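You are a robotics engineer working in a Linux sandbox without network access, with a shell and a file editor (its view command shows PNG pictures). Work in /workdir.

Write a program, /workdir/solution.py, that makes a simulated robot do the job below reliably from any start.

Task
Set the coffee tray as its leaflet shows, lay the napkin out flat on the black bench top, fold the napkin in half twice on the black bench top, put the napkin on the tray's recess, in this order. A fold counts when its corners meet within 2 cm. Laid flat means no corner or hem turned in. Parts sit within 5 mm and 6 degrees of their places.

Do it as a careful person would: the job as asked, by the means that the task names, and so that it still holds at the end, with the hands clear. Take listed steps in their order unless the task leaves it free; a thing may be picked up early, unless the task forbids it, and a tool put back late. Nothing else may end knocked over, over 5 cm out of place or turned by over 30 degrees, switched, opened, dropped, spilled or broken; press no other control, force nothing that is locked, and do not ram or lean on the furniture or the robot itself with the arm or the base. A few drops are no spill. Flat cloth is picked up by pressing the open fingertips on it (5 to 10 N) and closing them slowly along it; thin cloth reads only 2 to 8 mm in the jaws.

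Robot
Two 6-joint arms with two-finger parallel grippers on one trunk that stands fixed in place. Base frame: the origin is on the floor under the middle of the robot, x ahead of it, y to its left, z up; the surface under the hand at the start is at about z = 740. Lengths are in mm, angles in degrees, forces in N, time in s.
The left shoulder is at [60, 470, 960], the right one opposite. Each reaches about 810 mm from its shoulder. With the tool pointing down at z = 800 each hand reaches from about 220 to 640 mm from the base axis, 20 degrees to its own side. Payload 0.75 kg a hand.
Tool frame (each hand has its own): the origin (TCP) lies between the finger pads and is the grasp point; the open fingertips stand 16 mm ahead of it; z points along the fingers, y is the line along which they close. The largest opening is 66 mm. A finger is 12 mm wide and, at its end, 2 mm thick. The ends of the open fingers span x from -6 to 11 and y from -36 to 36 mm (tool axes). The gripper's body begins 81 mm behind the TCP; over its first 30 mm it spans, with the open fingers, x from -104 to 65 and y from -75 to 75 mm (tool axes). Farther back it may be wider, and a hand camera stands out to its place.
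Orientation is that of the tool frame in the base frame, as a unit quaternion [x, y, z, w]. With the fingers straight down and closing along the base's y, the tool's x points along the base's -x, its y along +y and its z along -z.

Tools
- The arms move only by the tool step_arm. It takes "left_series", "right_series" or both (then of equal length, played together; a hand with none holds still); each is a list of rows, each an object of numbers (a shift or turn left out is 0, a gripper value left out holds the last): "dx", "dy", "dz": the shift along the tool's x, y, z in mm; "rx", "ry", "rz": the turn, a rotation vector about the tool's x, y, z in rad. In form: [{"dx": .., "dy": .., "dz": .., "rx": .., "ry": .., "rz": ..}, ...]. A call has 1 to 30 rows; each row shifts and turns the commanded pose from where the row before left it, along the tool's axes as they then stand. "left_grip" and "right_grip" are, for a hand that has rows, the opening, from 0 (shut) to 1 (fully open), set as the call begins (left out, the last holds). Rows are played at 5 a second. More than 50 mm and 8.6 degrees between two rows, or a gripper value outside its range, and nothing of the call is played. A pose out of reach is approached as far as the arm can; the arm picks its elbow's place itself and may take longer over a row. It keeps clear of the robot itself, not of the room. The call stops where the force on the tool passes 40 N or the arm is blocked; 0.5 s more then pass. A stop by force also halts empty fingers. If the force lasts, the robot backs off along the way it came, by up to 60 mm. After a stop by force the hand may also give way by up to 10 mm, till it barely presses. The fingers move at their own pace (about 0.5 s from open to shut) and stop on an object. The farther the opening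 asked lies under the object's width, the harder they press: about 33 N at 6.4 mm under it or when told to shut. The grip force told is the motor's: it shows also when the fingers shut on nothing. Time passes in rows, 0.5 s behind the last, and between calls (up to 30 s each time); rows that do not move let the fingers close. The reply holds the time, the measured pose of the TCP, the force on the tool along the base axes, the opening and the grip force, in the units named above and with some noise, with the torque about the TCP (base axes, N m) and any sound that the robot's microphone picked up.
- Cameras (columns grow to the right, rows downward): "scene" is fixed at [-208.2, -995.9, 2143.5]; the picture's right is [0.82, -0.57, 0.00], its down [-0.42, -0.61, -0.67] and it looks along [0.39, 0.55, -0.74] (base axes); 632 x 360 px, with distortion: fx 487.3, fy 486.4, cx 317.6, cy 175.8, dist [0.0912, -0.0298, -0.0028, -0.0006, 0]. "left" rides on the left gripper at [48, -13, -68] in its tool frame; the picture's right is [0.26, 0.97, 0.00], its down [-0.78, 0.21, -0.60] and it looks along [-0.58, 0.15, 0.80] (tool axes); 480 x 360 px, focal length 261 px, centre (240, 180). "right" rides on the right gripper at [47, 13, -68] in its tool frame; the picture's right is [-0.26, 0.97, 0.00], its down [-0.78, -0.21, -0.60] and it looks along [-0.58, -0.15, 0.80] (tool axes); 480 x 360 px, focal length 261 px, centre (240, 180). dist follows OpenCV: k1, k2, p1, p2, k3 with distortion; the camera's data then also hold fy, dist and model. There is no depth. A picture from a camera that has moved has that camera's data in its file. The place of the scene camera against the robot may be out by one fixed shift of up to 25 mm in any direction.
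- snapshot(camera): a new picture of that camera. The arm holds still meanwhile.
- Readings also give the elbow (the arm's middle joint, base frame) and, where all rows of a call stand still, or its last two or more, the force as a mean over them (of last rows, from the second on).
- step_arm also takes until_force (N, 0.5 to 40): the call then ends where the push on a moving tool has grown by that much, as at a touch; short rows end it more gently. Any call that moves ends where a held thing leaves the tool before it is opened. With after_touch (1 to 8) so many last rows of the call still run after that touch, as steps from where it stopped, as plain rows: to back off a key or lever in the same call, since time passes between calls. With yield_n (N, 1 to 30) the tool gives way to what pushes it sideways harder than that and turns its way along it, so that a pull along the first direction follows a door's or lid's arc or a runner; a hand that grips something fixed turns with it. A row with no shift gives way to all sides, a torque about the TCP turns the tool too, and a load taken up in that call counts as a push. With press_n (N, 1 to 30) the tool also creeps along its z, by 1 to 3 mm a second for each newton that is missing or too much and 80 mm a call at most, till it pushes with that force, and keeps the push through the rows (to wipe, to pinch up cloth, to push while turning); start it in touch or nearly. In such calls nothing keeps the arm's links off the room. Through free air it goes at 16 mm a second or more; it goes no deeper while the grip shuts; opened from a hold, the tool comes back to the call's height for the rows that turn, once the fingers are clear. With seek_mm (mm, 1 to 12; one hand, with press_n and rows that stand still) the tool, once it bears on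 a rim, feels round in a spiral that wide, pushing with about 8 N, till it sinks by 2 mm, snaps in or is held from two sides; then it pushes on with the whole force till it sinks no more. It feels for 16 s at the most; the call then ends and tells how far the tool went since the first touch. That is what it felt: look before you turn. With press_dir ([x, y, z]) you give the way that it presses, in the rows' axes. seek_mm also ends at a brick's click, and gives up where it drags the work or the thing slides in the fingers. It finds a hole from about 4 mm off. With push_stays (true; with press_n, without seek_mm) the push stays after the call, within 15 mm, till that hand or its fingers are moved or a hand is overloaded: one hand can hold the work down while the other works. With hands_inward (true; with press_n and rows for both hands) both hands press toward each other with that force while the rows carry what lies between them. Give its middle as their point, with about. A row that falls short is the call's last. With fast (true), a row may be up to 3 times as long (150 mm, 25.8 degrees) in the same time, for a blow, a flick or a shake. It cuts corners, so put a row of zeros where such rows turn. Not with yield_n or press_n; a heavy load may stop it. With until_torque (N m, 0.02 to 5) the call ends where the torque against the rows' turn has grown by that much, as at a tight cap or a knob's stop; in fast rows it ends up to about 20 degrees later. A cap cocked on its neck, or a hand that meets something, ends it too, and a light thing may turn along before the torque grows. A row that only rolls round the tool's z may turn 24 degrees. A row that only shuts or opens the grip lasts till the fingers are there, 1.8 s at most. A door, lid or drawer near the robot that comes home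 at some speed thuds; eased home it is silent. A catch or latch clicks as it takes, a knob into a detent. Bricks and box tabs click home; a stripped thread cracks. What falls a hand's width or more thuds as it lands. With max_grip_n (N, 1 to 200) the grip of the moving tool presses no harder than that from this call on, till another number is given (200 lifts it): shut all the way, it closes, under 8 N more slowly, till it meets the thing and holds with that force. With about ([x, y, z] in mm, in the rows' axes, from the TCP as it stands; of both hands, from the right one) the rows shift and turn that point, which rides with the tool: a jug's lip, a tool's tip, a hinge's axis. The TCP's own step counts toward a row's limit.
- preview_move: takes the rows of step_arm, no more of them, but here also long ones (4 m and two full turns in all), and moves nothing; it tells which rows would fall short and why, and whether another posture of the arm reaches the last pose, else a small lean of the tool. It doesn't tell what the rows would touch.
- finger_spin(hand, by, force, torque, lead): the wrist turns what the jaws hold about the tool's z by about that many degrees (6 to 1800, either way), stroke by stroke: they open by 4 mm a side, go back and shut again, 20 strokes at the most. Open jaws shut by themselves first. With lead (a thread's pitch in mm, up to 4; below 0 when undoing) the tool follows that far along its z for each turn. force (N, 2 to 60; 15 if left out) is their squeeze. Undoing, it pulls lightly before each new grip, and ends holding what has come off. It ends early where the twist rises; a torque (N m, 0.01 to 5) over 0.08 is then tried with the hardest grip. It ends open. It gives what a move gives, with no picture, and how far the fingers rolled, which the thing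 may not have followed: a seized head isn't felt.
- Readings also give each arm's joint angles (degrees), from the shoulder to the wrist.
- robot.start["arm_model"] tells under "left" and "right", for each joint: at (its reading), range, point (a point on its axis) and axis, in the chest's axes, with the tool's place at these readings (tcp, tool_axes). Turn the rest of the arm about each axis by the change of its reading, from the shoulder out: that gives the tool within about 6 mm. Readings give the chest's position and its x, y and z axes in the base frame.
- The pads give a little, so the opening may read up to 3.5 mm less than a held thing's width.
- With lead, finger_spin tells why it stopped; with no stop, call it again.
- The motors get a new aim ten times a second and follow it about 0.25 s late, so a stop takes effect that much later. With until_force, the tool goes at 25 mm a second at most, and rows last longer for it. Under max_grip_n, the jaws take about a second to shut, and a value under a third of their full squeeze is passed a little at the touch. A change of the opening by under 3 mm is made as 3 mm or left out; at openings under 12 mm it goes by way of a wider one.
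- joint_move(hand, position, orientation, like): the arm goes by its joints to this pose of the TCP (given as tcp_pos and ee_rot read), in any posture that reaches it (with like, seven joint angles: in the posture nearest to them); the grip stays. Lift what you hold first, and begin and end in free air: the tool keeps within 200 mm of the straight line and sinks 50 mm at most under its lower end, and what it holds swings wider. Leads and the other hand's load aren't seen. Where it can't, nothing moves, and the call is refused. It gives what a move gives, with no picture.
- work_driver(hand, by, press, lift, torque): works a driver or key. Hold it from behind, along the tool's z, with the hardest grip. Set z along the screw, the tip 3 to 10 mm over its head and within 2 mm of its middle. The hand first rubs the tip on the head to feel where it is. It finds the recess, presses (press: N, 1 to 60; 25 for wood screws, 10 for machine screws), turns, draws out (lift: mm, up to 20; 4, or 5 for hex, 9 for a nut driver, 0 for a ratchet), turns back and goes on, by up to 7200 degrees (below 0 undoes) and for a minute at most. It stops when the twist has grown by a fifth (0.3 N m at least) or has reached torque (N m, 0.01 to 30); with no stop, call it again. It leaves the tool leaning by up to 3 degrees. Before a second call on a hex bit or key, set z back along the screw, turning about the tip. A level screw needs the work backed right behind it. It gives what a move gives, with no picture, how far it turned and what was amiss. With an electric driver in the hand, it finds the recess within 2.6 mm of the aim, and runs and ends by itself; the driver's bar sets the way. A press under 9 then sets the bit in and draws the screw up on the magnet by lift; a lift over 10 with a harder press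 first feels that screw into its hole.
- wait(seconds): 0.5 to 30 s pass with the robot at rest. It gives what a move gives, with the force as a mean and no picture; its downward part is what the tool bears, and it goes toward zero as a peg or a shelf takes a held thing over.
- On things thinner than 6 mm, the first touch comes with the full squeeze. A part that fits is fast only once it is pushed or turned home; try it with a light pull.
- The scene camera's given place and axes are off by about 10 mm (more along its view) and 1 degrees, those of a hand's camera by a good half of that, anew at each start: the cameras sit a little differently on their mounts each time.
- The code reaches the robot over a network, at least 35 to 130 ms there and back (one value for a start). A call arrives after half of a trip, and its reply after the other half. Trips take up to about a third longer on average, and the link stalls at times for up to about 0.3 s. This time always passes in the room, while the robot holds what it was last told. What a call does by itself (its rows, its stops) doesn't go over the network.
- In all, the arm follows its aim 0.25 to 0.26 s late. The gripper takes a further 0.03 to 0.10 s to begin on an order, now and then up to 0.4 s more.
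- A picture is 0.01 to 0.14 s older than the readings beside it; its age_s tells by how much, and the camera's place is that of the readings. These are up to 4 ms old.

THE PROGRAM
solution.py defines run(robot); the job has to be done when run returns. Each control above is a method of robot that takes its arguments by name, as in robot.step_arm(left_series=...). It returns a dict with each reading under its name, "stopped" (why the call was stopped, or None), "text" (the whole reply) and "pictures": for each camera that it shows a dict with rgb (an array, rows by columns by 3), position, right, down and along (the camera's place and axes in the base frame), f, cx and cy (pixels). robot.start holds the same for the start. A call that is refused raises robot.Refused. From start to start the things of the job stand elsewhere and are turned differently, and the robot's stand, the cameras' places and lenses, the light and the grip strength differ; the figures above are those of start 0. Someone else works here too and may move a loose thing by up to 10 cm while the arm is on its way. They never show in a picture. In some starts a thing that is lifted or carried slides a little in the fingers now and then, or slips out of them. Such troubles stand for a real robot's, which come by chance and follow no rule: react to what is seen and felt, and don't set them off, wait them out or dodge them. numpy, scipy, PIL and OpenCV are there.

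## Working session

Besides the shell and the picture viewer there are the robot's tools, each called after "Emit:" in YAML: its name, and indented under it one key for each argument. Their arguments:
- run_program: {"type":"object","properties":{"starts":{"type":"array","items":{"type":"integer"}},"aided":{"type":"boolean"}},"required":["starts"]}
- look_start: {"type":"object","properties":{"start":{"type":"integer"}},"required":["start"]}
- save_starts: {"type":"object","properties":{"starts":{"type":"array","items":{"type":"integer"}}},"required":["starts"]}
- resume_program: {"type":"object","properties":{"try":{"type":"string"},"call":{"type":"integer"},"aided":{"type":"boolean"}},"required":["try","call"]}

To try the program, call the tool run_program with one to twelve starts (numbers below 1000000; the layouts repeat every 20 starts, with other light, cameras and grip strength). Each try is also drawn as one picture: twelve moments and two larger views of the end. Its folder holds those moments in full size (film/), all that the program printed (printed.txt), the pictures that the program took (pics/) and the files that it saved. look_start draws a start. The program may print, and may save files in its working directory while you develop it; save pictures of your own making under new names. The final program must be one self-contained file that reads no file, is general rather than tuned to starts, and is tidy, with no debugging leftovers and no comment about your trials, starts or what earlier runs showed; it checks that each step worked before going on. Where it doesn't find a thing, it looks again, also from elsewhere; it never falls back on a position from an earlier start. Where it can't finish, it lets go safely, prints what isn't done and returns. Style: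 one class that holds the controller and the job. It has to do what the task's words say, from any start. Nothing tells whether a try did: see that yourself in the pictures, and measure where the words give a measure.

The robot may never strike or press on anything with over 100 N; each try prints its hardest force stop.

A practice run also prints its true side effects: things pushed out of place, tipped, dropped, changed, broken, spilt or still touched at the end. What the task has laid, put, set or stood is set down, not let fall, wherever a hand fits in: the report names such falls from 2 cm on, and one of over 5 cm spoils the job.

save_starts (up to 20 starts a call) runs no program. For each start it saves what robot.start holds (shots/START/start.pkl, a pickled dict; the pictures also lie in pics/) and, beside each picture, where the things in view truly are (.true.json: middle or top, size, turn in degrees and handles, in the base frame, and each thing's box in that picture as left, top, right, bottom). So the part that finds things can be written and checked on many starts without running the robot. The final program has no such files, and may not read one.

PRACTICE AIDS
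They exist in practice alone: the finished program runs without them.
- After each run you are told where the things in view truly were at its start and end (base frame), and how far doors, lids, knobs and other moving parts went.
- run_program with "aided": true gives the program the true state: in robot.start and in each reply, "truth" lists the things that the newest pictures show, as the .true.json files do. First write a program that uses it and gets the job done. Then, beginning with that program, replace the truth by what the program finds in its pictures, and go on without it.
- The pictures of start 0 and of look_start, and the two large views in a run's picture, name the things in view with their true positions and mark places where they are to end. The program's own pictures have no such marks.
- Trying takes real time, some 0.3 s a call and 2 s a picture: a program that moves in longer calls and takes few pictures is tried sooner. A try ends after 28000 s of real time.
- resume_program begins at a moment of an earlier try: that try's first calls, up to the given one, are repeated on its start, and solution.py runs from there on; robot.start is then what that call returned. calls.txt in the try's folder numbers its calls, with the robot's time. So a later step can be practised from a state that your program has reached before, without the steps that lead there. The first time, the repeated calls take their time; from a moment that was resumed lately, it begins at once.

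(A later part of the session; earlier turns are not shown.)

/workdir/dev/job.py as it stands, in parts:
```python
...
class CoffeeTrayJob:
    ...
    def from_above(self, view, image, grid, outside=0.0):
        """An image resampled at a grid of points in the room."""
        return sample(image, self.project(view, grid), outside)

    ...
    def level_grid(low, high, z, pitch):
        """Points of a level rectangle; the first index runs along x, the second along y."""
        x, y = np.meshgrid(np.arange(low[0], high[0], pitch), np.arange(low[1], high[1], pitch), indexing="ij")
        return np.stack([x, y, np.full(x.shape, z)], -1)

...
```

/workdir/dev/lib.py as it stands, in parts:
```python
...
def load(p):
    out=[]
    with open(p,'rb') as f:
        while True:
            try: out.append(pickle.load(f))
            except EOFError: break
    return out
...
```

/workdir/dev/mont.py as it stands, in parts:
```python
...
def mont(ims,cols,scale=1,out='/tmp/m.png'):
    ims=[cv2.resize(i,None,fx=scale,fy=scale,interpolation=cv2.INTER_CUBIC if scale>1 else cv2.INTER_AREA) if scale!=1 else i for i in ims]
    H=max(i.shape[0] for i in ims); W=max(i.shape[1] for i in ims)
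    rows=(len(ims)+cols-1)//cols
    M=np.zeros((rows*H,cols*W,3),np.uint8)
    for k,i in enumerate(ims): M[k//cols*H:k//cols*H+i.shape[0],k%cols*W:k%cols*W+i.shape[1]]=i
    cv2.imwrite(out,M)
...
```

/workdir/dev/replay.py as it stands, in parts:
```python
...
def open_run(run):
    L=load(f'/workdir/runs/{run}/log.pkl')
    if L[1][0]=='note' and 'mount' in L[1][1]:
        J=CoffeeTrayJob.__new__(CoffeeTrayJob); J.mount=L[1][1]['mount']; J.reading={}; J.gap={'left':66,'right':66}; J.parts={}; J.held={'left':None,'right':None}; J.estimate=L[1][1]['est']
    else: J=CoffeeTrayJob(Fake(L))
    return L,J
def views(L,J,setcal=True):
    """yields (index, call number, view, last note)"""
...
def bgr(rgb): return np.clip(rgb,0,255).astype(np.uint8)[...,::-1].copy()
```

```bash
cd /workdir; cat src/20_camera.py src/30_tray.py src/60_cloth.py src/80_dev.py
```

```text
    # ---------------------------------------------------------------- pictures

    @staticmethod
    def given_pose(picture):
        axes = np.stack([picture["right"], picture["down"], picture["along"]], 1)
        return np.array(picture["position"], float), Rotation.from_matrix(axes).as_matrix()

    def make_view(self, camera, picture):
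        eye, axes = self.given_pose(picture)
        rgb = cv2.GaussianBlur(np.asarray(picture["rgb"], np.float32), (0, 0), 0.7)
        view = Record(camera=camera, rgb=rgb, eye=eye, axes=axes, dist=picture.get("dist"),
                      focal=np.array([picture["f"], picture.get("fy", picture["f"])]),
                      centre=np.array([picture["cx"], picture["cy"]]) - 0.5,
                      free=np.ones(rgb.shape[:2], np.float32))
        if camera in SIDE:
            tool = axes @ self.mount[camera][1].T
            view.q, view.gap = self.inverse(camera, eye - tool @ self.mount[camera][0], tool), self.gap[camera]
            view.jitter = np.zeros(6)
            self.place_view(view)
        return view

    def snap(self, camera):
        return self.make_view(camera, self.robot.snapshot(camera=camera)["pictures"][camera])

    def view_pose(self, view, errors, jitter):
        position, axes = self.true_pose(view.camera, view.q, errors)
        position, axes = position + jitter[:3], spin(jitter[3:]) @ axes
        eye, eye_axes = self.camera_on_tool(view.camera, errors)
        return (position, axes), (position + axes @ eye, axes @ eye_axes)

    def place_view(self, view):
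        """Brings a hand camera's pose, and the mask of what its fingers leave free, up to the calibration."""
        view.tool, (view.eye, view.axes) = self.view_pose(view, self.estimate[ERRORS[view.camera]], view.jitter)
        view.free = np.ones(view.rgb.shape[:2], np.float32)
        for piece in self.finger_pieces(view.gap):
            self.blank(view, view.free, view.tool[0] + piece @ view.tool[1].T)

    @staticmethod
    def project(view, points, pose=None):
        """Pixels of points; those behind the camera land far outside the picture."""
        eye, axes = pose or (view.eye, view.axes)
        local = (points - eye) @ axes
        xy = local[..., :2] / np.maximum(local[..., 2:], 1e-3)
        if view.dist is not None:
            k1, k2, p1, p2, k3 = view.dist
            x, y = xy[..., 0], xy[..., 1]
            r2 = np.minimum(x * x + y * y, 1.0)
            radial = 1 + r2 * (k1 + r2 * (k2 + r2 * k3))
            xy = np.stack([x * radial + 2 * p1 * x * y + p2 * (r2 + 2 * x * x),
                           y * radial + 2 * p2 * x * y + p1 * (r2 + 2 * y * y)], -1)
        return xy * view.focal + view.centre

    def blank(self, view, mask, points, grow=3):
        """Clears the convex outline of these points in a mask."""
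        points = points[(points - view.eye) @ view.axes[:, 2] > 4]
        if len(points) > 2:
            hull = cv2.convexHull(np.clip(self.project(view, points), -5000, 5000).round().astype(np.int32))
            cv2.fillConvexPoly(mask, hull, 0)
            if grow:
                cv2.polylines(mask, [hull], True, 0, 2 * grow)

    def from_above(self, view, image, grid, outside=0.0):
        """An image resampled at a grid of points in the room."""
        return sample(image, self.project(view, grid), outside)

    @staticmethod
    def level_grid(low, high, z, pitch):
        """Points of a level rectangle; the first index runs along x, the second along y."""
        x, y = np.meshgrid(np.arange(low[0], high[0], pitch), np.arange(low[1], high[1], pitch), indexing="ij")
        return np.stack([x, y, np.full(x.shape, z)], -1)

    def across(self, view, points, tangents, outward):
        """Pixels of points on an edge, and the edge's outward normals in the picture."""
        pixels = self.project(view, points)
        along = unit(self.project(view, points + 0.1 * tangents) - pixels)
        normals = along[:, ::-1] * [-1, 1]
        side = np.sum((self.project(view, points + 0.1 * outward) - pixels) * normals, 1)
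        return pixels, normals * np.where(side < 0, -1, 1)[:, None]

    @staticmethod
    def profiles(image, free, pixels, normals, reach):
        """Slopes of an image per pixel along lines across an edge, the offsets, and where they are seen."""
        offsets = np.arange(-np.ceil(reach) - 1, np.ceil(reach) + 1.1, 0.5)
        lines = pixels[:, None] + offsets[:, None] * normals[:, None]
        return np.gradient(sample(image, lines), 0.5, axis=1), offsets, sample(free, lines) > 0.99

    @staticmethod
    def peaks(response, offsets, seen, least):
        """Offset of the strongest response on each line, and whether it is a clear one."""
        response = np.where(ndimage.minimum_filter1d(seen, 3, axis=1, mode="constant"), response, -np.inf)
        best = np.clip(response.argmax(1), 1, len(offsets) - 2)
        a, b, c = (np.maximum(response[np.arange(len(best)), best + k], -1e3) for k in (-1, 0, 1))
        found = (b > least) & (a > -1e3) & (c > -1e3) & seen[:, len(offsets) // 2]
        return offsets[best] + 0.5 * np.clip(0.5 * (a - c) / np.minimum(a - 2 * b + c, -1e-6), -0.5, 0.5), found

    def aim(self, hand, target, distance, axes):
        """Tool position at which the hand's camera looks at a target from this distance."""
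        eye, eye_axes = self.camera_on_tool(hand)
        return target - axes @ (eye + distance * eye_axes[:, 2])

    # ---------------------------------------------------------------- tray and calibration

    def on_tray(self, points, pose=None):
        """Base coordinates of points given in the tray's frame."""
        x, y, yaw = self.estimate[TRAY_POSE] if pose is None else pose
        return np.asarray(points, float) @ turn("z", yaw).T + [x, y, 0.0]

    def to_tray(self, points):
        x, y, yaw = self.estimate[TRAY_POSE]
        return (np.asarray(points, float) - [x, y, 0.0]) @ turn("z", yaw)

    @staticmethod
    def tray_edges(eye):
        """Points and outward normals of the tray's outline and seats, and which belong to the outline."""
        points, normals = [], []
        for axis, count in ((0, 32), (1, 48)):
            for sign in (-1, 1):
                side = np.zeros((count, 3))
                side[:, axis] = sign * TRAY_HALF[axis]
                side[:, 1 - axis] = np.linspace(-1, 1, count) * (TRAY_HALF[1 - axis] - 4)
                side[:, 2] = np.where(side[:, 0] > PLATE_U, PLATE_Z, RIM_Z)
                if sign * eye[axis] > TRAY_HALF[axis]:
                    side[:, 2] = BENCH_Z
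                points.append(side)
                normals.append(np.tile(np.eye(3)[axis] * sign, (count, 1)))
        ring = direction(np.arange(0, 360, 11.25))
        for u, v, radius in SEATS.values():
            points.append([u, v, PLATE_Z] + radius * ring)
            normals.append(ring)
        points = np.vstack(points)
        return points, np.vstack(normals), np.arange(len(points)) < 160

    @staticmethod
    def redness(rgb):
        return np.log((rgb[..., 0] + 8) / (rgb[..., 2] + 8))

    def find_tray(self, views):
        """Rough pose of the tray: an oak-coloured rectangle with the dark bench around it."""
        pitch = 5.0
        grid = self.level_grid((150, -600), (900, 600), PLATE_Z, pitch)
        oak, dark, seen = (np.zeros(grid.shape[:2], np.float32) for _ in range(3))
        for view in views:
            rgb, free = self.from_above(view, view.rgb, grid), self.from_above(view, view.free, grid)
            red, green = self.redness(rgb), np.log((rgb[..., 1] + 8) / (rgb[..., 2] + 8))
            oak += free * ((red > 0.18) & (red < 0.85) & (green > 0.3 * red) & (green < 0.8 * red))
            dark += free * ((red < 0.12) & (rgb.mean(2) < 120))
            seen += free
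        oak, dark = oak / np.maximum(seen, 1), dark / np.maximum(seen, 1)
        best = -np.inf
        for yaw in range(-30, 31, 3):
            local = np.abs(self.level_grid((-225, -225), (226, 226), 0.0, pitch) @ turn("z", yaw))[..., :2]
            outside = (local - TRAY_HALF).max(-1)
            inside, around = np.float32(outside < 0), np.float32((outside > 0) & (outside < 25))
            score = (cv2.filter2D(oak, -1, inside / inside.sum(), borderType=cv2.BORDER_CONSTANT)
                     + 0.5 * cv2.filter2D(dark - oak, -1, around / around.sum(), borderType=cv2.BORDER_CONSTANT))
            if score.max() > best:
                best, pose = score.max(), np.r_[grid[np.unravel_index(score.argmax(), score.shape)][:2], yaw]
        return pose if best > 0.75 else None

    def tray_free(self, view):
        """Mask of the picture without the fingers and the known parts."""
        free = view.free.copy()
        for part in self.parts.values():
            self.blank(view, free, self.part_hull(part, view))
        return free

    def calibrate(self, view, drift=0.15):
        """Refines the arm's errors and the tray's pose from one picture; tells whether the tray fitted.

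        `drift` is how far the tray may have moved since the last picture.
        """
        hand, kept = view.camera, (self.estimate, view.jitter)
        used = np.r_[ERRORS[hand], TRAY_POSE, 37:43]
        prior, spread = np.r_[self.estimate, np.zeros(6)], np.zeros((43, 43))
        spread[:37, :37] = self.covariance
        spread[34:, 34:] += np.diag(np.array([drift, drift, drift / 4, 0.3, 0.3, 0.4, 0.07, 0.07, 0.07]) ** 2)
        state, stiffness = prior.copy(), np.linalg.inv(spread)
        warmth, grey = view.rgb[..., 0] - view.rgb[..., 2], view.rgb.mean(2)

        def pixels_at(values, points, fingers):
            tool, camera = self.view_pose(view, values[:17], values[20:])
            world = np.vstack([self.on_tray(points, values[17:20]), tool[0] + fingers @ tool[1].T])
            return self.project(view, world, camera)

        def slopes(points, fingers, normals):
            base = pixels_at(state[used], points, fingers)
            moved = [pixels_at(state[used] + 0.01 * e, points, fingers) for e in np.eye(len(used))]
            return np.sum((np.array(moved) - base) * normals, 2).T / 0.01

        reach, information = None, stiffness
        for stage in range(9):
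            free = self.tray_free(view)
            points, outward, outline = self.tray_edges(self.to_tray(view.eye))
            yaw = turn("z", self.estimate[TRAY_POSE][2])
            pixels, normals = self.across(view, self.on_tray(points), np.cross(outward, UP) @ yaw.T, outward @ yaw.T)
            shown = sample(free, pixels) > 0.99
            if shown.sum() < 25:
                break
            points, outline, pixels, normals = points[shown], outline[shown], pixels[shown], normals[shown]
            rows = slopes(points, np.zeros((0, 3)), normals)
            if reach is None:
                doubt = np.sqrt(np.einsum("ij,jk,ik->i", rows, spread[np.ix_(used, used)], rows))
                reach = np.clip(2.5 * np.median(doubt), 4.0, 45.0)
            slope, offsets, seen = self.profiles(np.dstack([-warmth, grey]), free, pixels, normals, reach)
            miss, found = self.peaks(np.where(outline[:, None], slope[..., 0], slope[..., 1]), offsets, seen, 3.0)
            found &= outline | (reach < 7)
            noise = np.where(points[:, 2] == BENCH_Z, 1.5, 0.6) * max(1.0, reach / 3)
            rows, wanted, noise = rows[found], miss[found], noise[found]
            tips, tip_normals, tip_miss = self.finger_misses(view, grey, min(reach, 12.0))
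            if len(tips):
                rows = np.vstack([rows, slopes(np.zeros((0, 3)), tips, tip_normals)])
                wanted, noise = np.r_[wanted, tip_miss], np.r_[noise, np.full(len(tips), 3.0 * max(1.0, reach / 3))]
            change = np.zeros(43)
            for _ in range(6):
                left = wanted - rows @ change[used]
                weight = 1 / (noise ** 2 + 2 * left ** 2)
                information, pull = stiffness.copy(), stiffness @ (prior - state)
                information[np.ix_(used, used)] += rows.T * weight @ rows
                pull[used] += rows.T * weight @ wanted
                change = np.linalg.solve(information, pull)
            state += change
            self.estimate, view.jitter = state[:37].copy(), state[37:].copy()
            self.place_view(view)
            if reach <= 2.5:
                fits = np.abs(left[:found.sum()]) < 0.9
                view.fit = int(fits.sum()), int(shown.sum()), round(float((state - prior) @ stiffness @ (state - prior)))
                if fits.sum() > max(20, 0.55 * shown.sum()) and view.fit[2] < 60:
                    self.covariance = np.linalg.inv(information)[:37, :37]
                    return True
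                break
            reach = max(2.5, reach * 0.6)
        self.estimate, view.jitter = kept
        self.place_view(view)
        return False

    def finger_misses(self, view, grey, reach):
        """Points on the empty fingers' edges, their normals in the picture, and how far off they are seen."""
        if self.held[view.camera] or view.gap < 40:
            return np.zeros((0, 3)), None, None
        points, tangents, outward = [], [], []
        for side in (-1, 1):
            for start, end, normal in np.array(FINGER_EDGES):
                points += [(p + [0, view.gap / 2, 0]) * [1, side, 1] for p in np.linspace(start, end, 6)]
                tangents += [(end - start) * [1, side, 1]] * 6
                outward += [normal * [1, side, 1]] * 6
        position, axes = view.tool
        points = np.array(points)
        pixels, normals = self.across(view, position + points @ axes.T, tangents @ axes.T, outward @ axes.T)
        slope, offsets, seen = self.profiles(grey, np.ones_like(grey), pixels, normals, reach)
        miss, found = self.peaks(slope, offsets, seen, 8.0)
        return points[found], normals[found], miss[found]

    @staticmethod
    def finger_pieces(gap):
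        """Corners of convex pieces that make up the fingers."""
        return [np.array([(x, side * (gap / 2 + y), z) for z, *spans in FINGER_SECTIONS[k:k + 2]
                          for x in spans[:2] for y in spans[2:]]) for side in (-1, 1) for k in (0, 1)]

    def survey_poses(self, hand):
        """Varied poses from which the hand's camera sees the tray."""
        target = self.on_tray([30.0, 0.0, PLATE_Z])
        outward = bearing(target - self.shoulder(hand))
        side = SIDE[hand]
        for swing, tilt, roll, distance in ((0, 0, 0, 320), (-35, 10, 0, 240), (35, 15, 0, 300), (0, 30, 100, 250),
                                            (0, 40, 160, 300), (0, 25, -100, 260), (0, -12, 0, 250)):
            for extra, back in ((0, 0), (8, 0), (8, 50), (16, 50), (16, 100), (24, 100), (24, 150)):
                axes = tool_axes(outward + side * swing, tilt + extra) @ turn("z", side * roll)
                position = self.aim(hand, target - back * direction(outward), distance, axes)
                if self.reaches(hand, position, axes, 3) and position[2] > 880:
                    yield position, axes
                    break

    def locate_tray(self):
        """Finds the tray and calibrates both arms on it."""
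        views = [self.make_view(hand, self.robot.start["pictures"][hand]) for hand in SIDE]
        for hand in SIDE:
            self.synchronise(hand)
            self.park(hand)
        pose = self.find_tray(views + [self.snap("scene")])
        for hand in SIDE:
            if pose is None:
                self.swing_to(hand, [330.0, -200.0 * SIDE[hand], 1060.0], tool_axes(35.0 * SIDE[hand]), gap=OPENING)
                views.append(self.snap(hand))
                self.park(hand)
                pose = self.find_tray(views)
        if pose is None:
            raise self.Trouble("the tray was not found")
        self.estimate[TRAY_POSE] = pose

    def calibrate_arm(self, hand):
        good = 0
        for position, axes in self.survey_poses(hand):
            self.swing_to(hand, position, axes, gap=OPENING)
            view = self.snap(hand)
            good += self.calibrate(view)
            self.log("calibrate", hand, view.q.round(), getattr(view, "fit", None), self.estimate[TRAY_POSE]) #DEV
        if good < 3:
            raise self.Trouble("the %s arm could not be calibrated on the tray" % hand)


    # ---------------------------------------------------------------- handling cloth

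    def tip(self, hand):
        position, axes = self.pose(hand)
        return position + axes @ TIP

    def leaning(self, hand, tip, heading):
        """Tool pose with the fingertips at `tip`, leaning no more than the arm's reach asks for."""
        outward = bearing(tip - self.shoulder(hand))
        for lean in sorted(np.arange(-40.0, 100.0), key=abs):
            axes = tool_axes(outward, lean) @ turn("z", outward - heading)
            q = self.joints_for(hand, tip - axes @ TIP, axes)
            if 36 < q[2] < 150 and 16 < q[4] < 112:
                break
        return tip - axes @ TIP, axes

    def carry(self, ways, step=30.0, **options):
        """Leads the fingertips of one hand or both along waypoints, each given as (point, heading)."""
        marks = {hand: np.array([np.r_[self.tip(hand), self.heading[hand]]] + [np.r_[p, h] for p, h in way])
                 for hand, way in ways.items()}
        moves = np.array([np.diff(m, axis=0) for m in marks.values()])
        counts = np.maximum(length(moves[..., :3]) / step, np.abs(moves[..., 3]) / 7.0).max(0)
        times = np.concatenate([k + np.arange(1, n + 1) / n for k, n in enumerate(np.ceil(counts + 1e-6))])
        paths = {}
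        for hand, m in marks.items():
            samples = np.stack([np.interp(times, np.arange(len(m)), column) for column in m.T], 1)
            first = self.pose(hand)[1]
            rest = spin_vector(self.leaning(hand, m[0, :3], m[0, 3])[1].T @ first)
            paths[hand] = []
            for t, row in zip(times, samples):
                axes = self.leaning(hand, row[:3], row[3])[1] @ spin(rest * max(0.0, 1 - t))
                paths[hand].append(self.joints_for(hand, row[:3] - axes @ TIP, axes))
            self.heading[hand] = m[-1, 3]
        return self.follow(paths, **options)

    def pinch_pose(self, hand, point, heading):
        """Tool orientation, with level jaws, that reaches a point on the bench with a heading near the given one."""
        outward = bearing(point - self.shoulder(hand))
        best = None
        for change in sorted(range(-90, 91, 10), key=abs):
            for flip in (0, 180):
                way = outward + wrap(heading + change + flip - outward)
                for tilt in sorted(range(-39, 40, 3), key=abs):
                    axes = tool_axes(way, tilt)
                    if all(self.reaches(hand, point + [0, 0, z] - axes @ TIP, axes, 5) for z in (0, 50)):
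                        cost = abs(tilt) + 0.3 * abs(change) + 0.05 * abs(way - outward)
                        if best is None or cost < best[0]:
                            best = cost, way, axes
                        break
        return best and best[1:]

    def pinch(self, hand, point, heading, gap=30.0, press=6.0, roll=0.0, slow=7):
        """Presses the open fingertips on the cloth and closes them slowly; tells whether they hold it."""
        self.heading[hand], axes = self.pinch_pose(hand, point, heading)
        axes = axes @ turn("x", roll)
        at = point - axes @ TIP
        if length(self.tip(hand) - point) > 90:
            self.swing_to(hand, at + [0, 0, 90], axes, gap=gap)
        self.line_to(hand, at + [0, 0, 16], axes, gap=gap)
        self.settle(hand, at + [0, 0, 12], axes, TIP, within=(2.5, 6, 1), tries=3)
        self.line_to(hand, at + [0, 0, 3], axes)
        self.bear_down(hand, press, point[2] + 2)
        say = lambda tag: self.log(tag, self.gap[hand], self.reply[hand + "_gripper_force"], self.tip(hand) - point, self.reply[hand + "_ft_force"], spin_vector(axes.T @ self.pose(hand)[1])) #DEV
        say("press") #DEV
        self.set_gap(hand, 0, max_grip_n=slow)
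        self.set_gap(hand, 0, max_grip_n=200)
        say("firm") #DEV
        return self.gap[hand] > 0.8
    def log(self, *a): #DEV
        print("%6.1f #%d" % (self.reply.get("time_s", 0), getattr(self.robot, "n", 0)), *a, flush=True) #DEV
```

```bash
cd /workdir; cat exp/common.py exp/cloth7.py dev/lib.py dev/replay.py dev/build.py dev/mont.py
```

```text
def nap(r): return [t for t in r['truth'] if t['name']=='napkin'][0]
class X:
    def __init__(s,J,robot): s.J=J; s.robot=robot; s.t0=time.time(); s.ty=J.estimate[35]
    def P(s,x,y,z=0): return np.array([x,s.ty+y,740.+z])
    def look(s,h='left',at=(430,290),d=400):
        J=s.J; R=tool_axes(-20,-15); J.swing_to(h,J.aim(h,s.P(*at),d,R),R,gap=66); return s.shot(h)
    def shot(s,h):
        r=s.robot.snapshot(camera=h)
        try: N=nap(r)
        except IndexError: s.J.log('napkin not in view'); return None
        s.J.log(N['own_corners'],N['lies_open'],N['top_z'],round(time.time()-s.t0)); return N
    def W(s,p):
        "truth -> calibrated world"
        p=np.array(p,float); return s.J.on_tray(p-[460,round((s.ty+72)/100)*100-72,0])
    def release(s,h,gap=30):
        J=s.J; J.set_gap(h,gap); p,R=J.pose(h); J.line_to(h,p+[0,0,90])
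    def close(s,p,h='left',d=150,tilt=10):
        J=s.J; o=bearing(p-J.shoulder(h))
        for t in range(tilt,60,5):
            R=tool_axes(o,t); pos=J.aim(h,at_height(p,740),d,R)
            if J.reaches(h,pos,R,3): break
        J.swing_to(h,pos,R,gap=66); return s.shot(h)
    def stroke(s,h,a,b,force,z=2,gap=0):
        J=s.J; hd,R=J.pinch_pose(h,(a+b)/2,bearing(b-a)+90)
        J.swing_to(h,a+[0,0,60]-R@TIP,R,gap=gap); J.line_to(h,a+[0,0,z+1]-R@TIP,R)
        if force: J.bear_down(h,force,742)
        else: J.settle(h,a+[0,0,z]-R@TIP,R,TIP,within=(3,1,2),tries=4)
        q0=J.joints(h); lead=J.give(h,q0,-force*UP); path=J.straight(h,J.pose(h),(b+[0,0,z]-R@TIP,R),8)
        J.follow({h:[q+lead for q in path]}); J.log('stroke end',J.tip(h)-b,J.reply[h+'_ft_force'])
        J.line_to(h,J.pose(h)[0]+[0,0,70])
exec(open('/workdir/exp/common.py').read())
def run(robot):
    robot=Rec(robot); J,e=restore(CoffeeTrayJob,robot,'017_start2','flat',125); x=X(J,robot); P=x.P; N=e['N']
    C=x.W(N['own_corners']); C[:,2]=740
    d=direction(-135); x.stroke('left',C[2]-60*d,C[2]+25*d,0,z=4); x.close(C[2],d=200)
    d=direction(-45); x.stroke('left',C[3]+15*d,C[3]-45*d,3); x.close(C[3],d=200)
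    x.stroke('left',C[3]-30*d,C[3]+30*d,3); x.close(C[3],d=200)
    x.look()
import numpy as np, pickle, time
from scipy.spatial.transform import Rotation as Rot
class Rec:
    """wraps robot and records calls"""
    def __init__(s, robot):
        s.r=robot; s.Refused=robot.Refused; s.start=robot.start; s.f=open('log.pkl','wb'); s.n=0
        pickle.dump(('start',{},robot.start),s.f); s.f.flush()
    def __getattr__(s,name):
        fn=getattr(s.r,name)
        def call(**kw):
            rep=fn(**kw); s.n+=1
            pickle.dump((name,kw,{k:v for k,v in rep.items()}),s.f); s.f.flush()
            return rep
        return call
    def note(s,tag,**kw):
        pickle.dump(('note',dict(tag=tag,**kw),{}),s.f); s.f.flush()
def load(p):
    out=[]
    with open(p,'rb') as f:
        while True:
            try: out.append(pickle.load(f))
            except EOFError: break
    return out
DOWN=np.array([[-1,0,0],[0,1,0],[0,0,-1.]])
def Rz(d): return Rot.from_euler('z',d,degrees=True).as_matrix()
def Ry(d): return Rot.from_euler('y',d,degrees=True).as_matrix()
def Rx(d): return Rot.from_euler('x',d,degrees=True).as_matrix()
def pose(r,h): return np.array(r[h+'_tcp_pos'],float), Rot.from_quat(r[h+'_ee_rot']).as_matrix()
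def rows_between(p0,R0,p1,R1,step=40,ang=7.5):
    rv=Rot.from_matrix(R0.T@R1).as_rotvec()
    n=int(max(1,np.ceil(np.linalg.norm(p1-p0)/step),np.ceil(np.degrees(np.linalg.norm(rv))/ang)))
    rows=[];R=R0
    for i in range(n):
        d=R.T@(p1-p0)/n
        rows.append(dict(dx=d[0],dy=d[1],dz=d[2],rx=rv[0]/n,ry=rv[1]/n,rz=rv[2]/n))
        R=R@Rot.from_rotvec(rv/n).as_matrix()
    return [{k:float(v) for k,v in r.items()} for r in rows]
SG={'left':-1,'right':1}
def rx(a): c,s=np.cos(a),np.sin(a); return np.array([[1,0,0],[0,c,-s],[0,s,c]])
def ry(a): c,s=np.cos(a),np.sin(a); return np.array([[c,0,s],[0,1,0],[-s,0,c]])
def rz(a): c,s=np.cos(a),np.sin(a); return np.array([[c,-s,0],[s,c,0],[0,0,1]])
def shoulder(h): return np.array([60,-470*SG[h],960.])
def fk(h,q):
    """q: 6 joint angles in degrees"""
    s=SG[h]; q=np.radians(q)
    R=rz(s*q[0])@ry(q[1]); p=shoulder(h)+R@[60,0,300.]
    R=R@ry(q[2]); p=p+R@[0,0,300.]
    R=R@rz(s*q[3])@ry(q[4])@rz(s*q[5])
    return p+R@[0,0,200.],R
def ik(h,p,R):
    s=SG[h]; w=p-200*R[:,2]-shoulder(h)
    d=np.linalg.norm(w); L1=np.hypot(60,300); L2=300
    c=(d*d-L1*L1-L2*L2)/(2*L1*L2)
    if abs(c)>1: return None
    e=np.arccos(c); off=np.arctan2(60,300)
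    hd=np.arctan2(w[1],w[0]); a=np.arctan2(np.hypot(w[0],w[1]),w[2])-np.arctan2(L2*np.sin(e),L1+L2*np.cos(e))
    q2=a-off; q3=e+off
    M=(rz(hd)@ry(q2+q3)).T@R
    q5=np.arccos(np.clip(M[2,2],-1,1)); q4=np.arctan2(M[1,2],M[0,2]); q6=np.arctan2(M[2,1],-M[2,0])
    return np.degrees([s*hd,q2,q3,s*q4,q5,s*q6])
def q6(r,h): return np.delete(np.array(r[h+'_joint angles'],float),2)
class Arms:
    def __init__(s,robot):
        s.robot=robot; s.r=robot.start
        s.cmd={h:pose(s.r,h) for h in SG}
        s.cam={}
        for h in SG:
            p,R=pose(s.r,h); c=s.r['pictures'][h]
            s.cam[h]=(R.T@(c['position']-p),R.T@np.stack([c['right'],c['down'],c['along']],1))
    def go(s,h,p,R,grip=None,**kw):
        p=np.array(p,float)
        rows=rows_between(*s.cmd[h],p,R)
        return s.play(h,rows,p,R,grip,**kw)
    def play(s,h,rows,p,R,grip=None,**kw):
        for i in range(0,len(rows),30):
            a={h+'_series':rows[i:i+30]}
            if grip is not None: a[h+'_grip']=grip
            s.r=s.robot.step_arm(**a,**kw)
            if s.r['stopped']: print('stopped',s.r['stopped'])
        s.cmd[h]=(p,R); return s.r
    def goq(s,h,p,R,grip=None):
        p=np.array(p,float)
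        q0=ik(h,*s.cmd[h]); q1=ik(h,p,R)
        if q1 is None: print('no ik',p); return None
        n=int(max(2,np.ceil(np.abs(q1-q0).max()/5)))
        rows=[];a=s.cmd[h]
        for i in range(1,n+1):
            b=fk(h,q0+(q1-q0)*i/n); rows+=rows_between(*a,*b,step=49,ang=8.5); a=b
        return s.play(h,rows,p,R,grip)
    def snap(s,c):
        s.r=s.robot.snapshot(camera=c); return s.r['pictures'][c]
    def aim(s,h,target,dist,R):
        """tool position so that camera axis hits target at dist"""
        cp,cR=s.cam[h]
        return np.array(target,float)-dist*(R@cR[:,2])-R@cp
def tool(yaw,tilt=0,flip=False):
    return Rz(yaw)@Ry(-tilt)@DOWN@(Rz(180) if flip else np.eye(3))
def save(J,robot,tag,**extra):
    st={k:v for k,v in J.__dict__.items() if k not in('robot','reply')}
    pickle.dump((st,extra),open(f'ck_{tag}.pkl','wb')); robot.note('ck',est=J.estimate,cov=J.covariance,mount=J.mount); print('CHECKPOINT',tag,'call',robot.n,flush=True)
def restore(cls,robot,run,tag,n=0):
    J=cls.__new__(cls); st,extra=pickle.load(open(f'/workdir/runs/{run}/ck_{tag}.pkl','rb')); J.friction={h:np.zeros((2,6)) for h in SG}; J.adrift=set(); J.__dict__.update(st); J.robot=robot; J.reply=robot.start; robot.n=n
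    robot.note('ck',est=J.estimate,cov=J.covariance,mount=J.mount); return J,extra
import sys; sys.path.insert(0,'/workdir/dev')
from lib import load, pickle
import job, numpy as np, cv2
from job import *
from mont import mont
np.set_printoptions(precision=2,suppress=True,linewidth=200)
class Fake:
    Refused=Exception
    def __init__(s,L): s.start=L[0][2]
def open_run(run):
    L=load(f'/workdir/runs/{run}/log.pkl')
    if L[1][0]=='note' and 'mount' in L[1][1]:
        J=CoffeeTrayJob.__new__(CoffeeTrayJob); J.mount=L[1][1]['mount']; J.reading={}; J.gap={'left':66,'right':66}; J.parts={}; J.held={'left':None,'right':None}; J.estimate=L[1][1]['est']
    else: J=CoffeeTrayJob(Fake(L))
    return L,J
def views(L,J,setcal=True):
    """yields (index, call number, view, last note)"""
    note=None; n=0
    for i,(name,kw,r) in enumerate(L):
        if name=='note':
            note=kw
            if setcal and 'est' in kw: J.estimate=kw['est'].copy(); J.covariance=kw['cov'].copy()
            continue
        n+=name!='start'
        if 'left_tcp_pos' in r: J.note(r)
        if name=='snapshot':
            v=J.make_view(kw['camera'],r['pictures'][kw['camera']]); v.raw=r['pictures'][kw['camera']]['rgb']; v.truth=r.get('truth'); v.n=n
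            yield i,n,v,note
def bgr(rgb): return np.clip(rgb,0,255).astype(np.uint8)[...,::-1].copy()
"""build.py [experiment.py] : concatenates src into solution.py; with an experiment, appends it and records calls; 'final' strips #DEV lines"""
import sys,glob
src=''.join(open(f).read() for f in sorted(glob.glob('/workdir/src/*.py')))
arg=sys.argv[1] if len(sys.argv)>1 else None
open('/workdir/dev/job.py','w').write(src)
if arg=='final':
    open('/workdir/solution.py','w').write(''.join(l for l in src.splitlines(True) if '#DEV' not in l))
elif arg:
    pre="\nimport sys, time, pickle; sys.path.insert(0,'/workdir/dev')\nfrom lib import Rec, save, restore\nnp.set_printoptions(precision=2,suppress=True,linewidth=200)\n"
    open('/workdir/solution.py','w').write(src+pre+open(arg).read())
import sys,cv2,numpy as np
def mont(ims,cols,scale=1,out='/tmp/m.png'):
    ims=[cv2.resize(i,None,fx=scale,fy=scale,interpolation=cv2.INTER_CUBIC if scale>1 else cv2.INTER_AREA) if scale!=1 else i for i in ims]
    H=max(i.shape[0] for i in ims); W=max(i.shape[1] for i in ims)
    rows=(len(ims)+cols-1)//cols
    M=np.zeros((rows*H,cols*W,3),np.uint8)
    for k,i in enumerate(ims): M[k//cols*H:k//cols*H+i.shape[0],k%cols*W:k%cols*W+i.shape[1]]=i
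    cv2.imwrite(out,M)
if __name__=='__main__':
    cols=int(sys.argv[1]); sc=float(sys.argv[2]); ims=[]
    for f in sys.argv[3:]:
        im=cv2.imread(f); cv2.putText(im,f.split('/')[-1][:-4],(3,12),0,0.4,(0,255,255),1); ims.append(im)
    mont(ims,cols,sc)
```

View /workdir/start0/pics/000_scene.png

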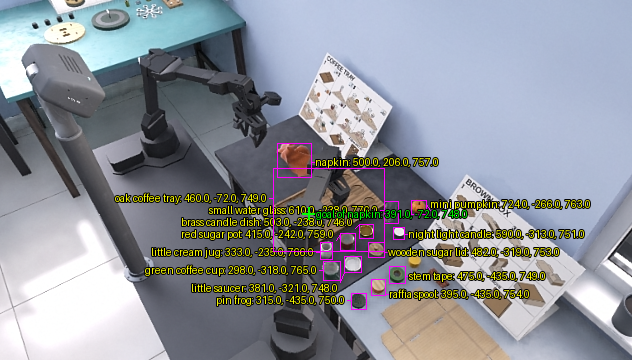

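```bash
cd /workdir; ls runs/013_start0/pics runs/013_start2/pics runs/014_start2/pics runs/015_start2/pics runs/017_start2/pics | grep -v json | tr '\n' ' '; cat exp/cloth3.py exp/cloth4.py exp/cloth5.py; python3 -c "
import json;d=json.load(open('shots/0/pics/000_left.true.json')) if False else None
import glob;print(glob.glob('shots/0/*'),glob.glob('shots/0/pics/*'))"
```

```text
runs/013_start0/pics: 000_left.png 000_right.png 000_scene.png 006_scene.png 008_left.png 011_left.png 013_left.png 016_left.png 019_left.png 023_right.png 025_right.png 028_right.png 030_right.png 034_right.png 037_right.png 041_left.png 044_left.png 054_right.png 058_right.png  runs/013_start2/pics: 000_left.png 000_right.png 000_scene.png 006_scene.png 008_left.png 011_left.png 013_left.png 016_left.png 020_right.png 022_right.png 025_right.png 027_right.png 031_right.png 034_right.png 037_left.png 043_left.png 052_right.png 056_right.png  runs/014_start2/pics: 057_right.png 061_right.png 067_scene.png 069_scene.png 070_right.png 071_left.png 077_left.png 081_left.png 088_right.png 089_scene.png  runs/015_start2/pics: 079_left.png 090_left.png 103_left.png 113_scene.png 115_scene.png 123_left.png  runs/017_start2/pics: 125_left.png 141_scene.png 143_scene.png 155_left.png exec(open('/workdir/exp/common.py').read())
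def run(robot):
    robot=Rec(robot); J,e=restore(CoffeeTrayJob,robot,'013_start2','kite',44); x=X(J,robot); P=x.P
    C=x.W(e['N']['own_corners']); d=unit(at_height(C[0]-C[2],0)); g=at_height(C[2]+22*d,740)
    J.pinch('right',g,bearing(d)); hr=J.heading['right']; hl=J.heading['left']; print(hr,hl)
    J.carry({'right':[(g+[0,0,150],hr),(P(500,150,290),hr)],'left':[(J.tip('left')+[-20,0,150],hl),(P(500,480,290),hl)]})
    x.shot('scene')
    J.carry({'right':[(P(520,135,280),hr)],'left':[(P(520,490,280),hl)]}); J.log(J.gap,J.reply['left_ft_force'],J.reply['right_ft_force'])
    x.shot('scene');x.shot('right');x.shot('left')
    J.carry({'right':[(P(540,135,205),hr),(P(400,135,70),hr),(P(275,135,6),hr)],'left':[(P(540,490,205),hl),(P(400,490,70),hl),(P(275,490,6),hl)]})
    x.release('left'); N=x.look(); save(J,robot,'tri',N=N)
    C=x.W(N['own_corners']); c=x.W(N['centre']); k=1 if C[1,2]>=C[3,2] else 3; d=unit(at_height(c-C[k],0)); g=at_height(C[k]+22*d,740)
    J.pinch('left',g,bearing(d)); hl=J.heading['left']
    J.carry({'left':[(g+[-20,0,60],hl),(g+[-80,0,120],hl)]}); x.shot('right'); x.shot('scene')
exec(open('/workdir/exp/common.py').read())
def run(robot):
    robot=Rec(robot); J,e=restore(CoffeeTrayJob,robot,'014_start2','tri',61); x=X(J,robot); P=x.P; N=e['N']
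    for k in range(4):
        C=x.W(N['own_corners']); c=x.W(N['centre']); d=unit(at_height(c-C[1],0)); g=at_height(C[1]+20*d,740)
        ok=J.pinch('left',g,bearing(d),gap=26+4*k); hl=J.heading['left']
        if ok: break
        x.release('left'); N=x.shot('left')
    hr=J.heading['right']; print(hr,hl)
    J.carry({'left':[(g+[-10,0,80],hl),(P(450,330,250),hl),(P(480,390,340),hl)],'right':[(P(290,140,80),hr),(P(420,140,250),hr),(P(480,140,340),hr)]})
    J.log(J.gap,J.reply['left_ft_force'],J.reply['right_ft_force']); x.shot('scene')
    J.carry({'right':[(P(590,140,300),hr),(P(590,140,270),hr),(P(430,140,80),hr),(P(285,140,4),hr)],'left':[(P(590,392,300),hl),(P(590,392,270),hl),(P(430,392,80),hl),(P(285,392,4),hl)]})
    x.shot('scene')
    x.release('left'); x.release('right'); J.park('right'); N=x.look(); save(J,robot,'flat',N=N)
exec(open('/workdir/exp/common.py').read())
def run(robot):
    robot=Rec(robot); J,e=restore(CoffeeTrayJob,robot,'015_start2','flat',98); x=X(J,robot); P=x.P; N=e['N']
    J.pinch('left',P(450,460),0,gap=30); x.release('left')
    tests=[((500,370),0,20,6,7),((500,290),0,30,6,7),((500,210),0,40,6,7),((440,370),45,30,6,7),((440,290),90,30,3,7),((440,210),0,30,6,200),((320,370),0,40,3,200),((320,290),45,40,6,7)]
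    for (a,b),hd,gap,press,slow in tests:
        print('---',a,b,hd,gap,press,slow)
        R=tool_axes(75,35); J.swing_to('right',J.aim('right',P(a,b),230,R),R,gap=66)
        ok=J.pinch('left',P(a,b),hd,gap=gap,press=press,slow=slow); p,R=J.pose('left'); J.line_to('left',p+[0,0,15]); print(ok,J.gap['left']); x.shot('right')
        J.line_to('left',p+[0,0,0],press=3); x.release('left',gap=gap)
    J.park('right'); x.look()
['shots/0/start.pkl', 'shots/0/pics'] ['shots/0/pics/000_scene.png', 'shots/0/pics/000_left.json', 'shots/0/pics/000_left.png', 'shots/0/pics/000_scene.json', 'shots/0/pics/000_scene.true.json', 'shots/0/pics/000_right.true.json', 'shots/0/pics/000_right.png', 'shots/0/pics/000_left.true.json', 'shots/0/pics/000_right.json']
```

```bash
cd /workdir; python3 dev/mont.py 3 0.8 runs/013_start0/pics/037_right.png runs/013_start2/pics/034_right.png runs/013_start2/pics/043_left.png runs/014_start2/pics/077_left.png runs/015_start2/pics/103_left.png runs/017_start2/pics/155_left.png; python3 -c "
import json
for t in json.load(open('shots/0/pics/000_scene.true.json'))['things']:
    if t['name']=='napkin' or 'tray' in t['name']: print(t)"
```

```text
{'name': 'napkin', 'centre': [500.0, 206.0, 757.0], 'corners': [[453.0, 283.0, 741.0], [450.0, 119.0, 741.0], [533.0, 97.0, 742.0], [496.0, 313.0, 742.0]], 'top_z': 803.0, 'own_corners': [[496.0, 313.0, 742.0], [491.0, 222.0, 740.0], [450.0, 119.0, 741.0], [461.0, 116.0, 743.0]], 'lies_open': 0.21, 'box': [277, 143, 311, 177]}
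{'name': "tray's recess", 'top': [391.0, -72.0, 748.0], 'size': [214.0, 190.0], 'yaw': -90.0}
{'name': 'oak coffee tray', 'centre': [460.0, -72.0, 749.0], 'size': [230.0, 344.0, 18.0], 'yaw': -90.0, 'tilt': 0, 'foot_top_z': [740.0, 758.0], 'box': [273, 168, 384, 251]}
```

View /tmp/m.png

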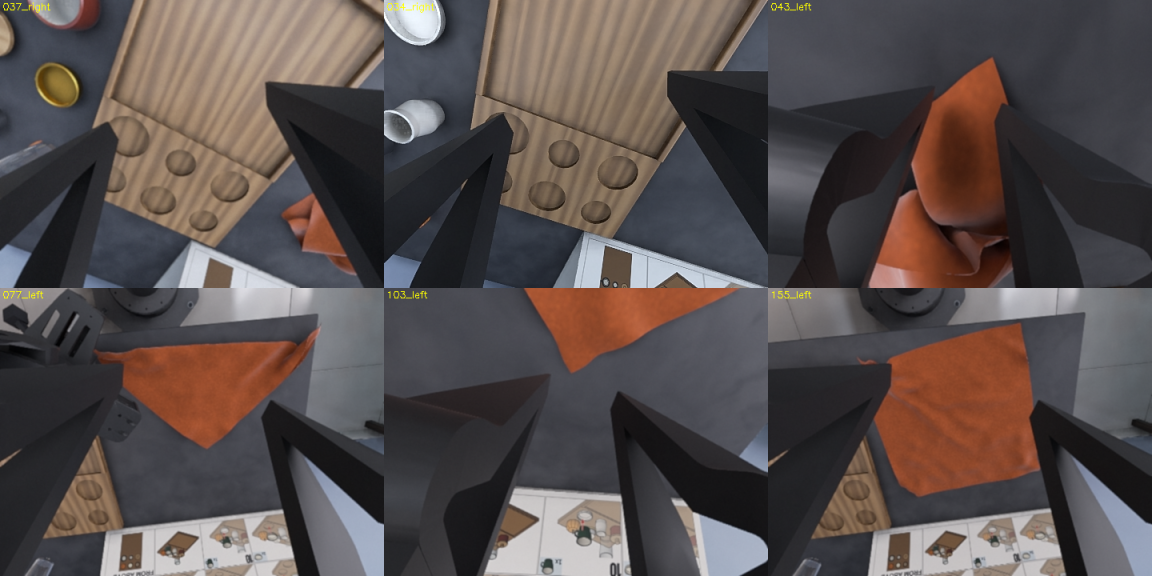

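```bash
cd /workdir; cat > /tmp/a.py <<'E'
import sys; sys.path.insert(0,'/workdir/dev')
from replay import *
ims=[]
for run,ns in (('017_start2',None),('014_start2',None)):
    L,J=open_run(run)
    for i,n,v,note in views(L,J):
        if v.camera=='left':
            g=J.level_grid((0,-250),(420,520),740,1.2)
            im=bgr(J.from_above(v,v.rgb,g)*1.6)
            for x in range(50,420,50): cv2.line(im,(0,int(x/1.2)),(15,int(x/1.2)),(0,255,0)); cv2.putText(im,str(x),(16,int(x/1.2)+4),0,0.35,(0,255,0))
            ims.append(im); print(run,n,v.eye)
mont([ims[0],ims[-2]],2)
E
python3 /tmp/a.py
```

```text
017_start2 27 [ 276.    102.93 1107.51]
014_start2 12 [ 478.77  328.77 1102.72]
014_start2 17 [ 276.48  102.91 1108.29]
014_start2 20 [403.5  127.14 837.37]
```

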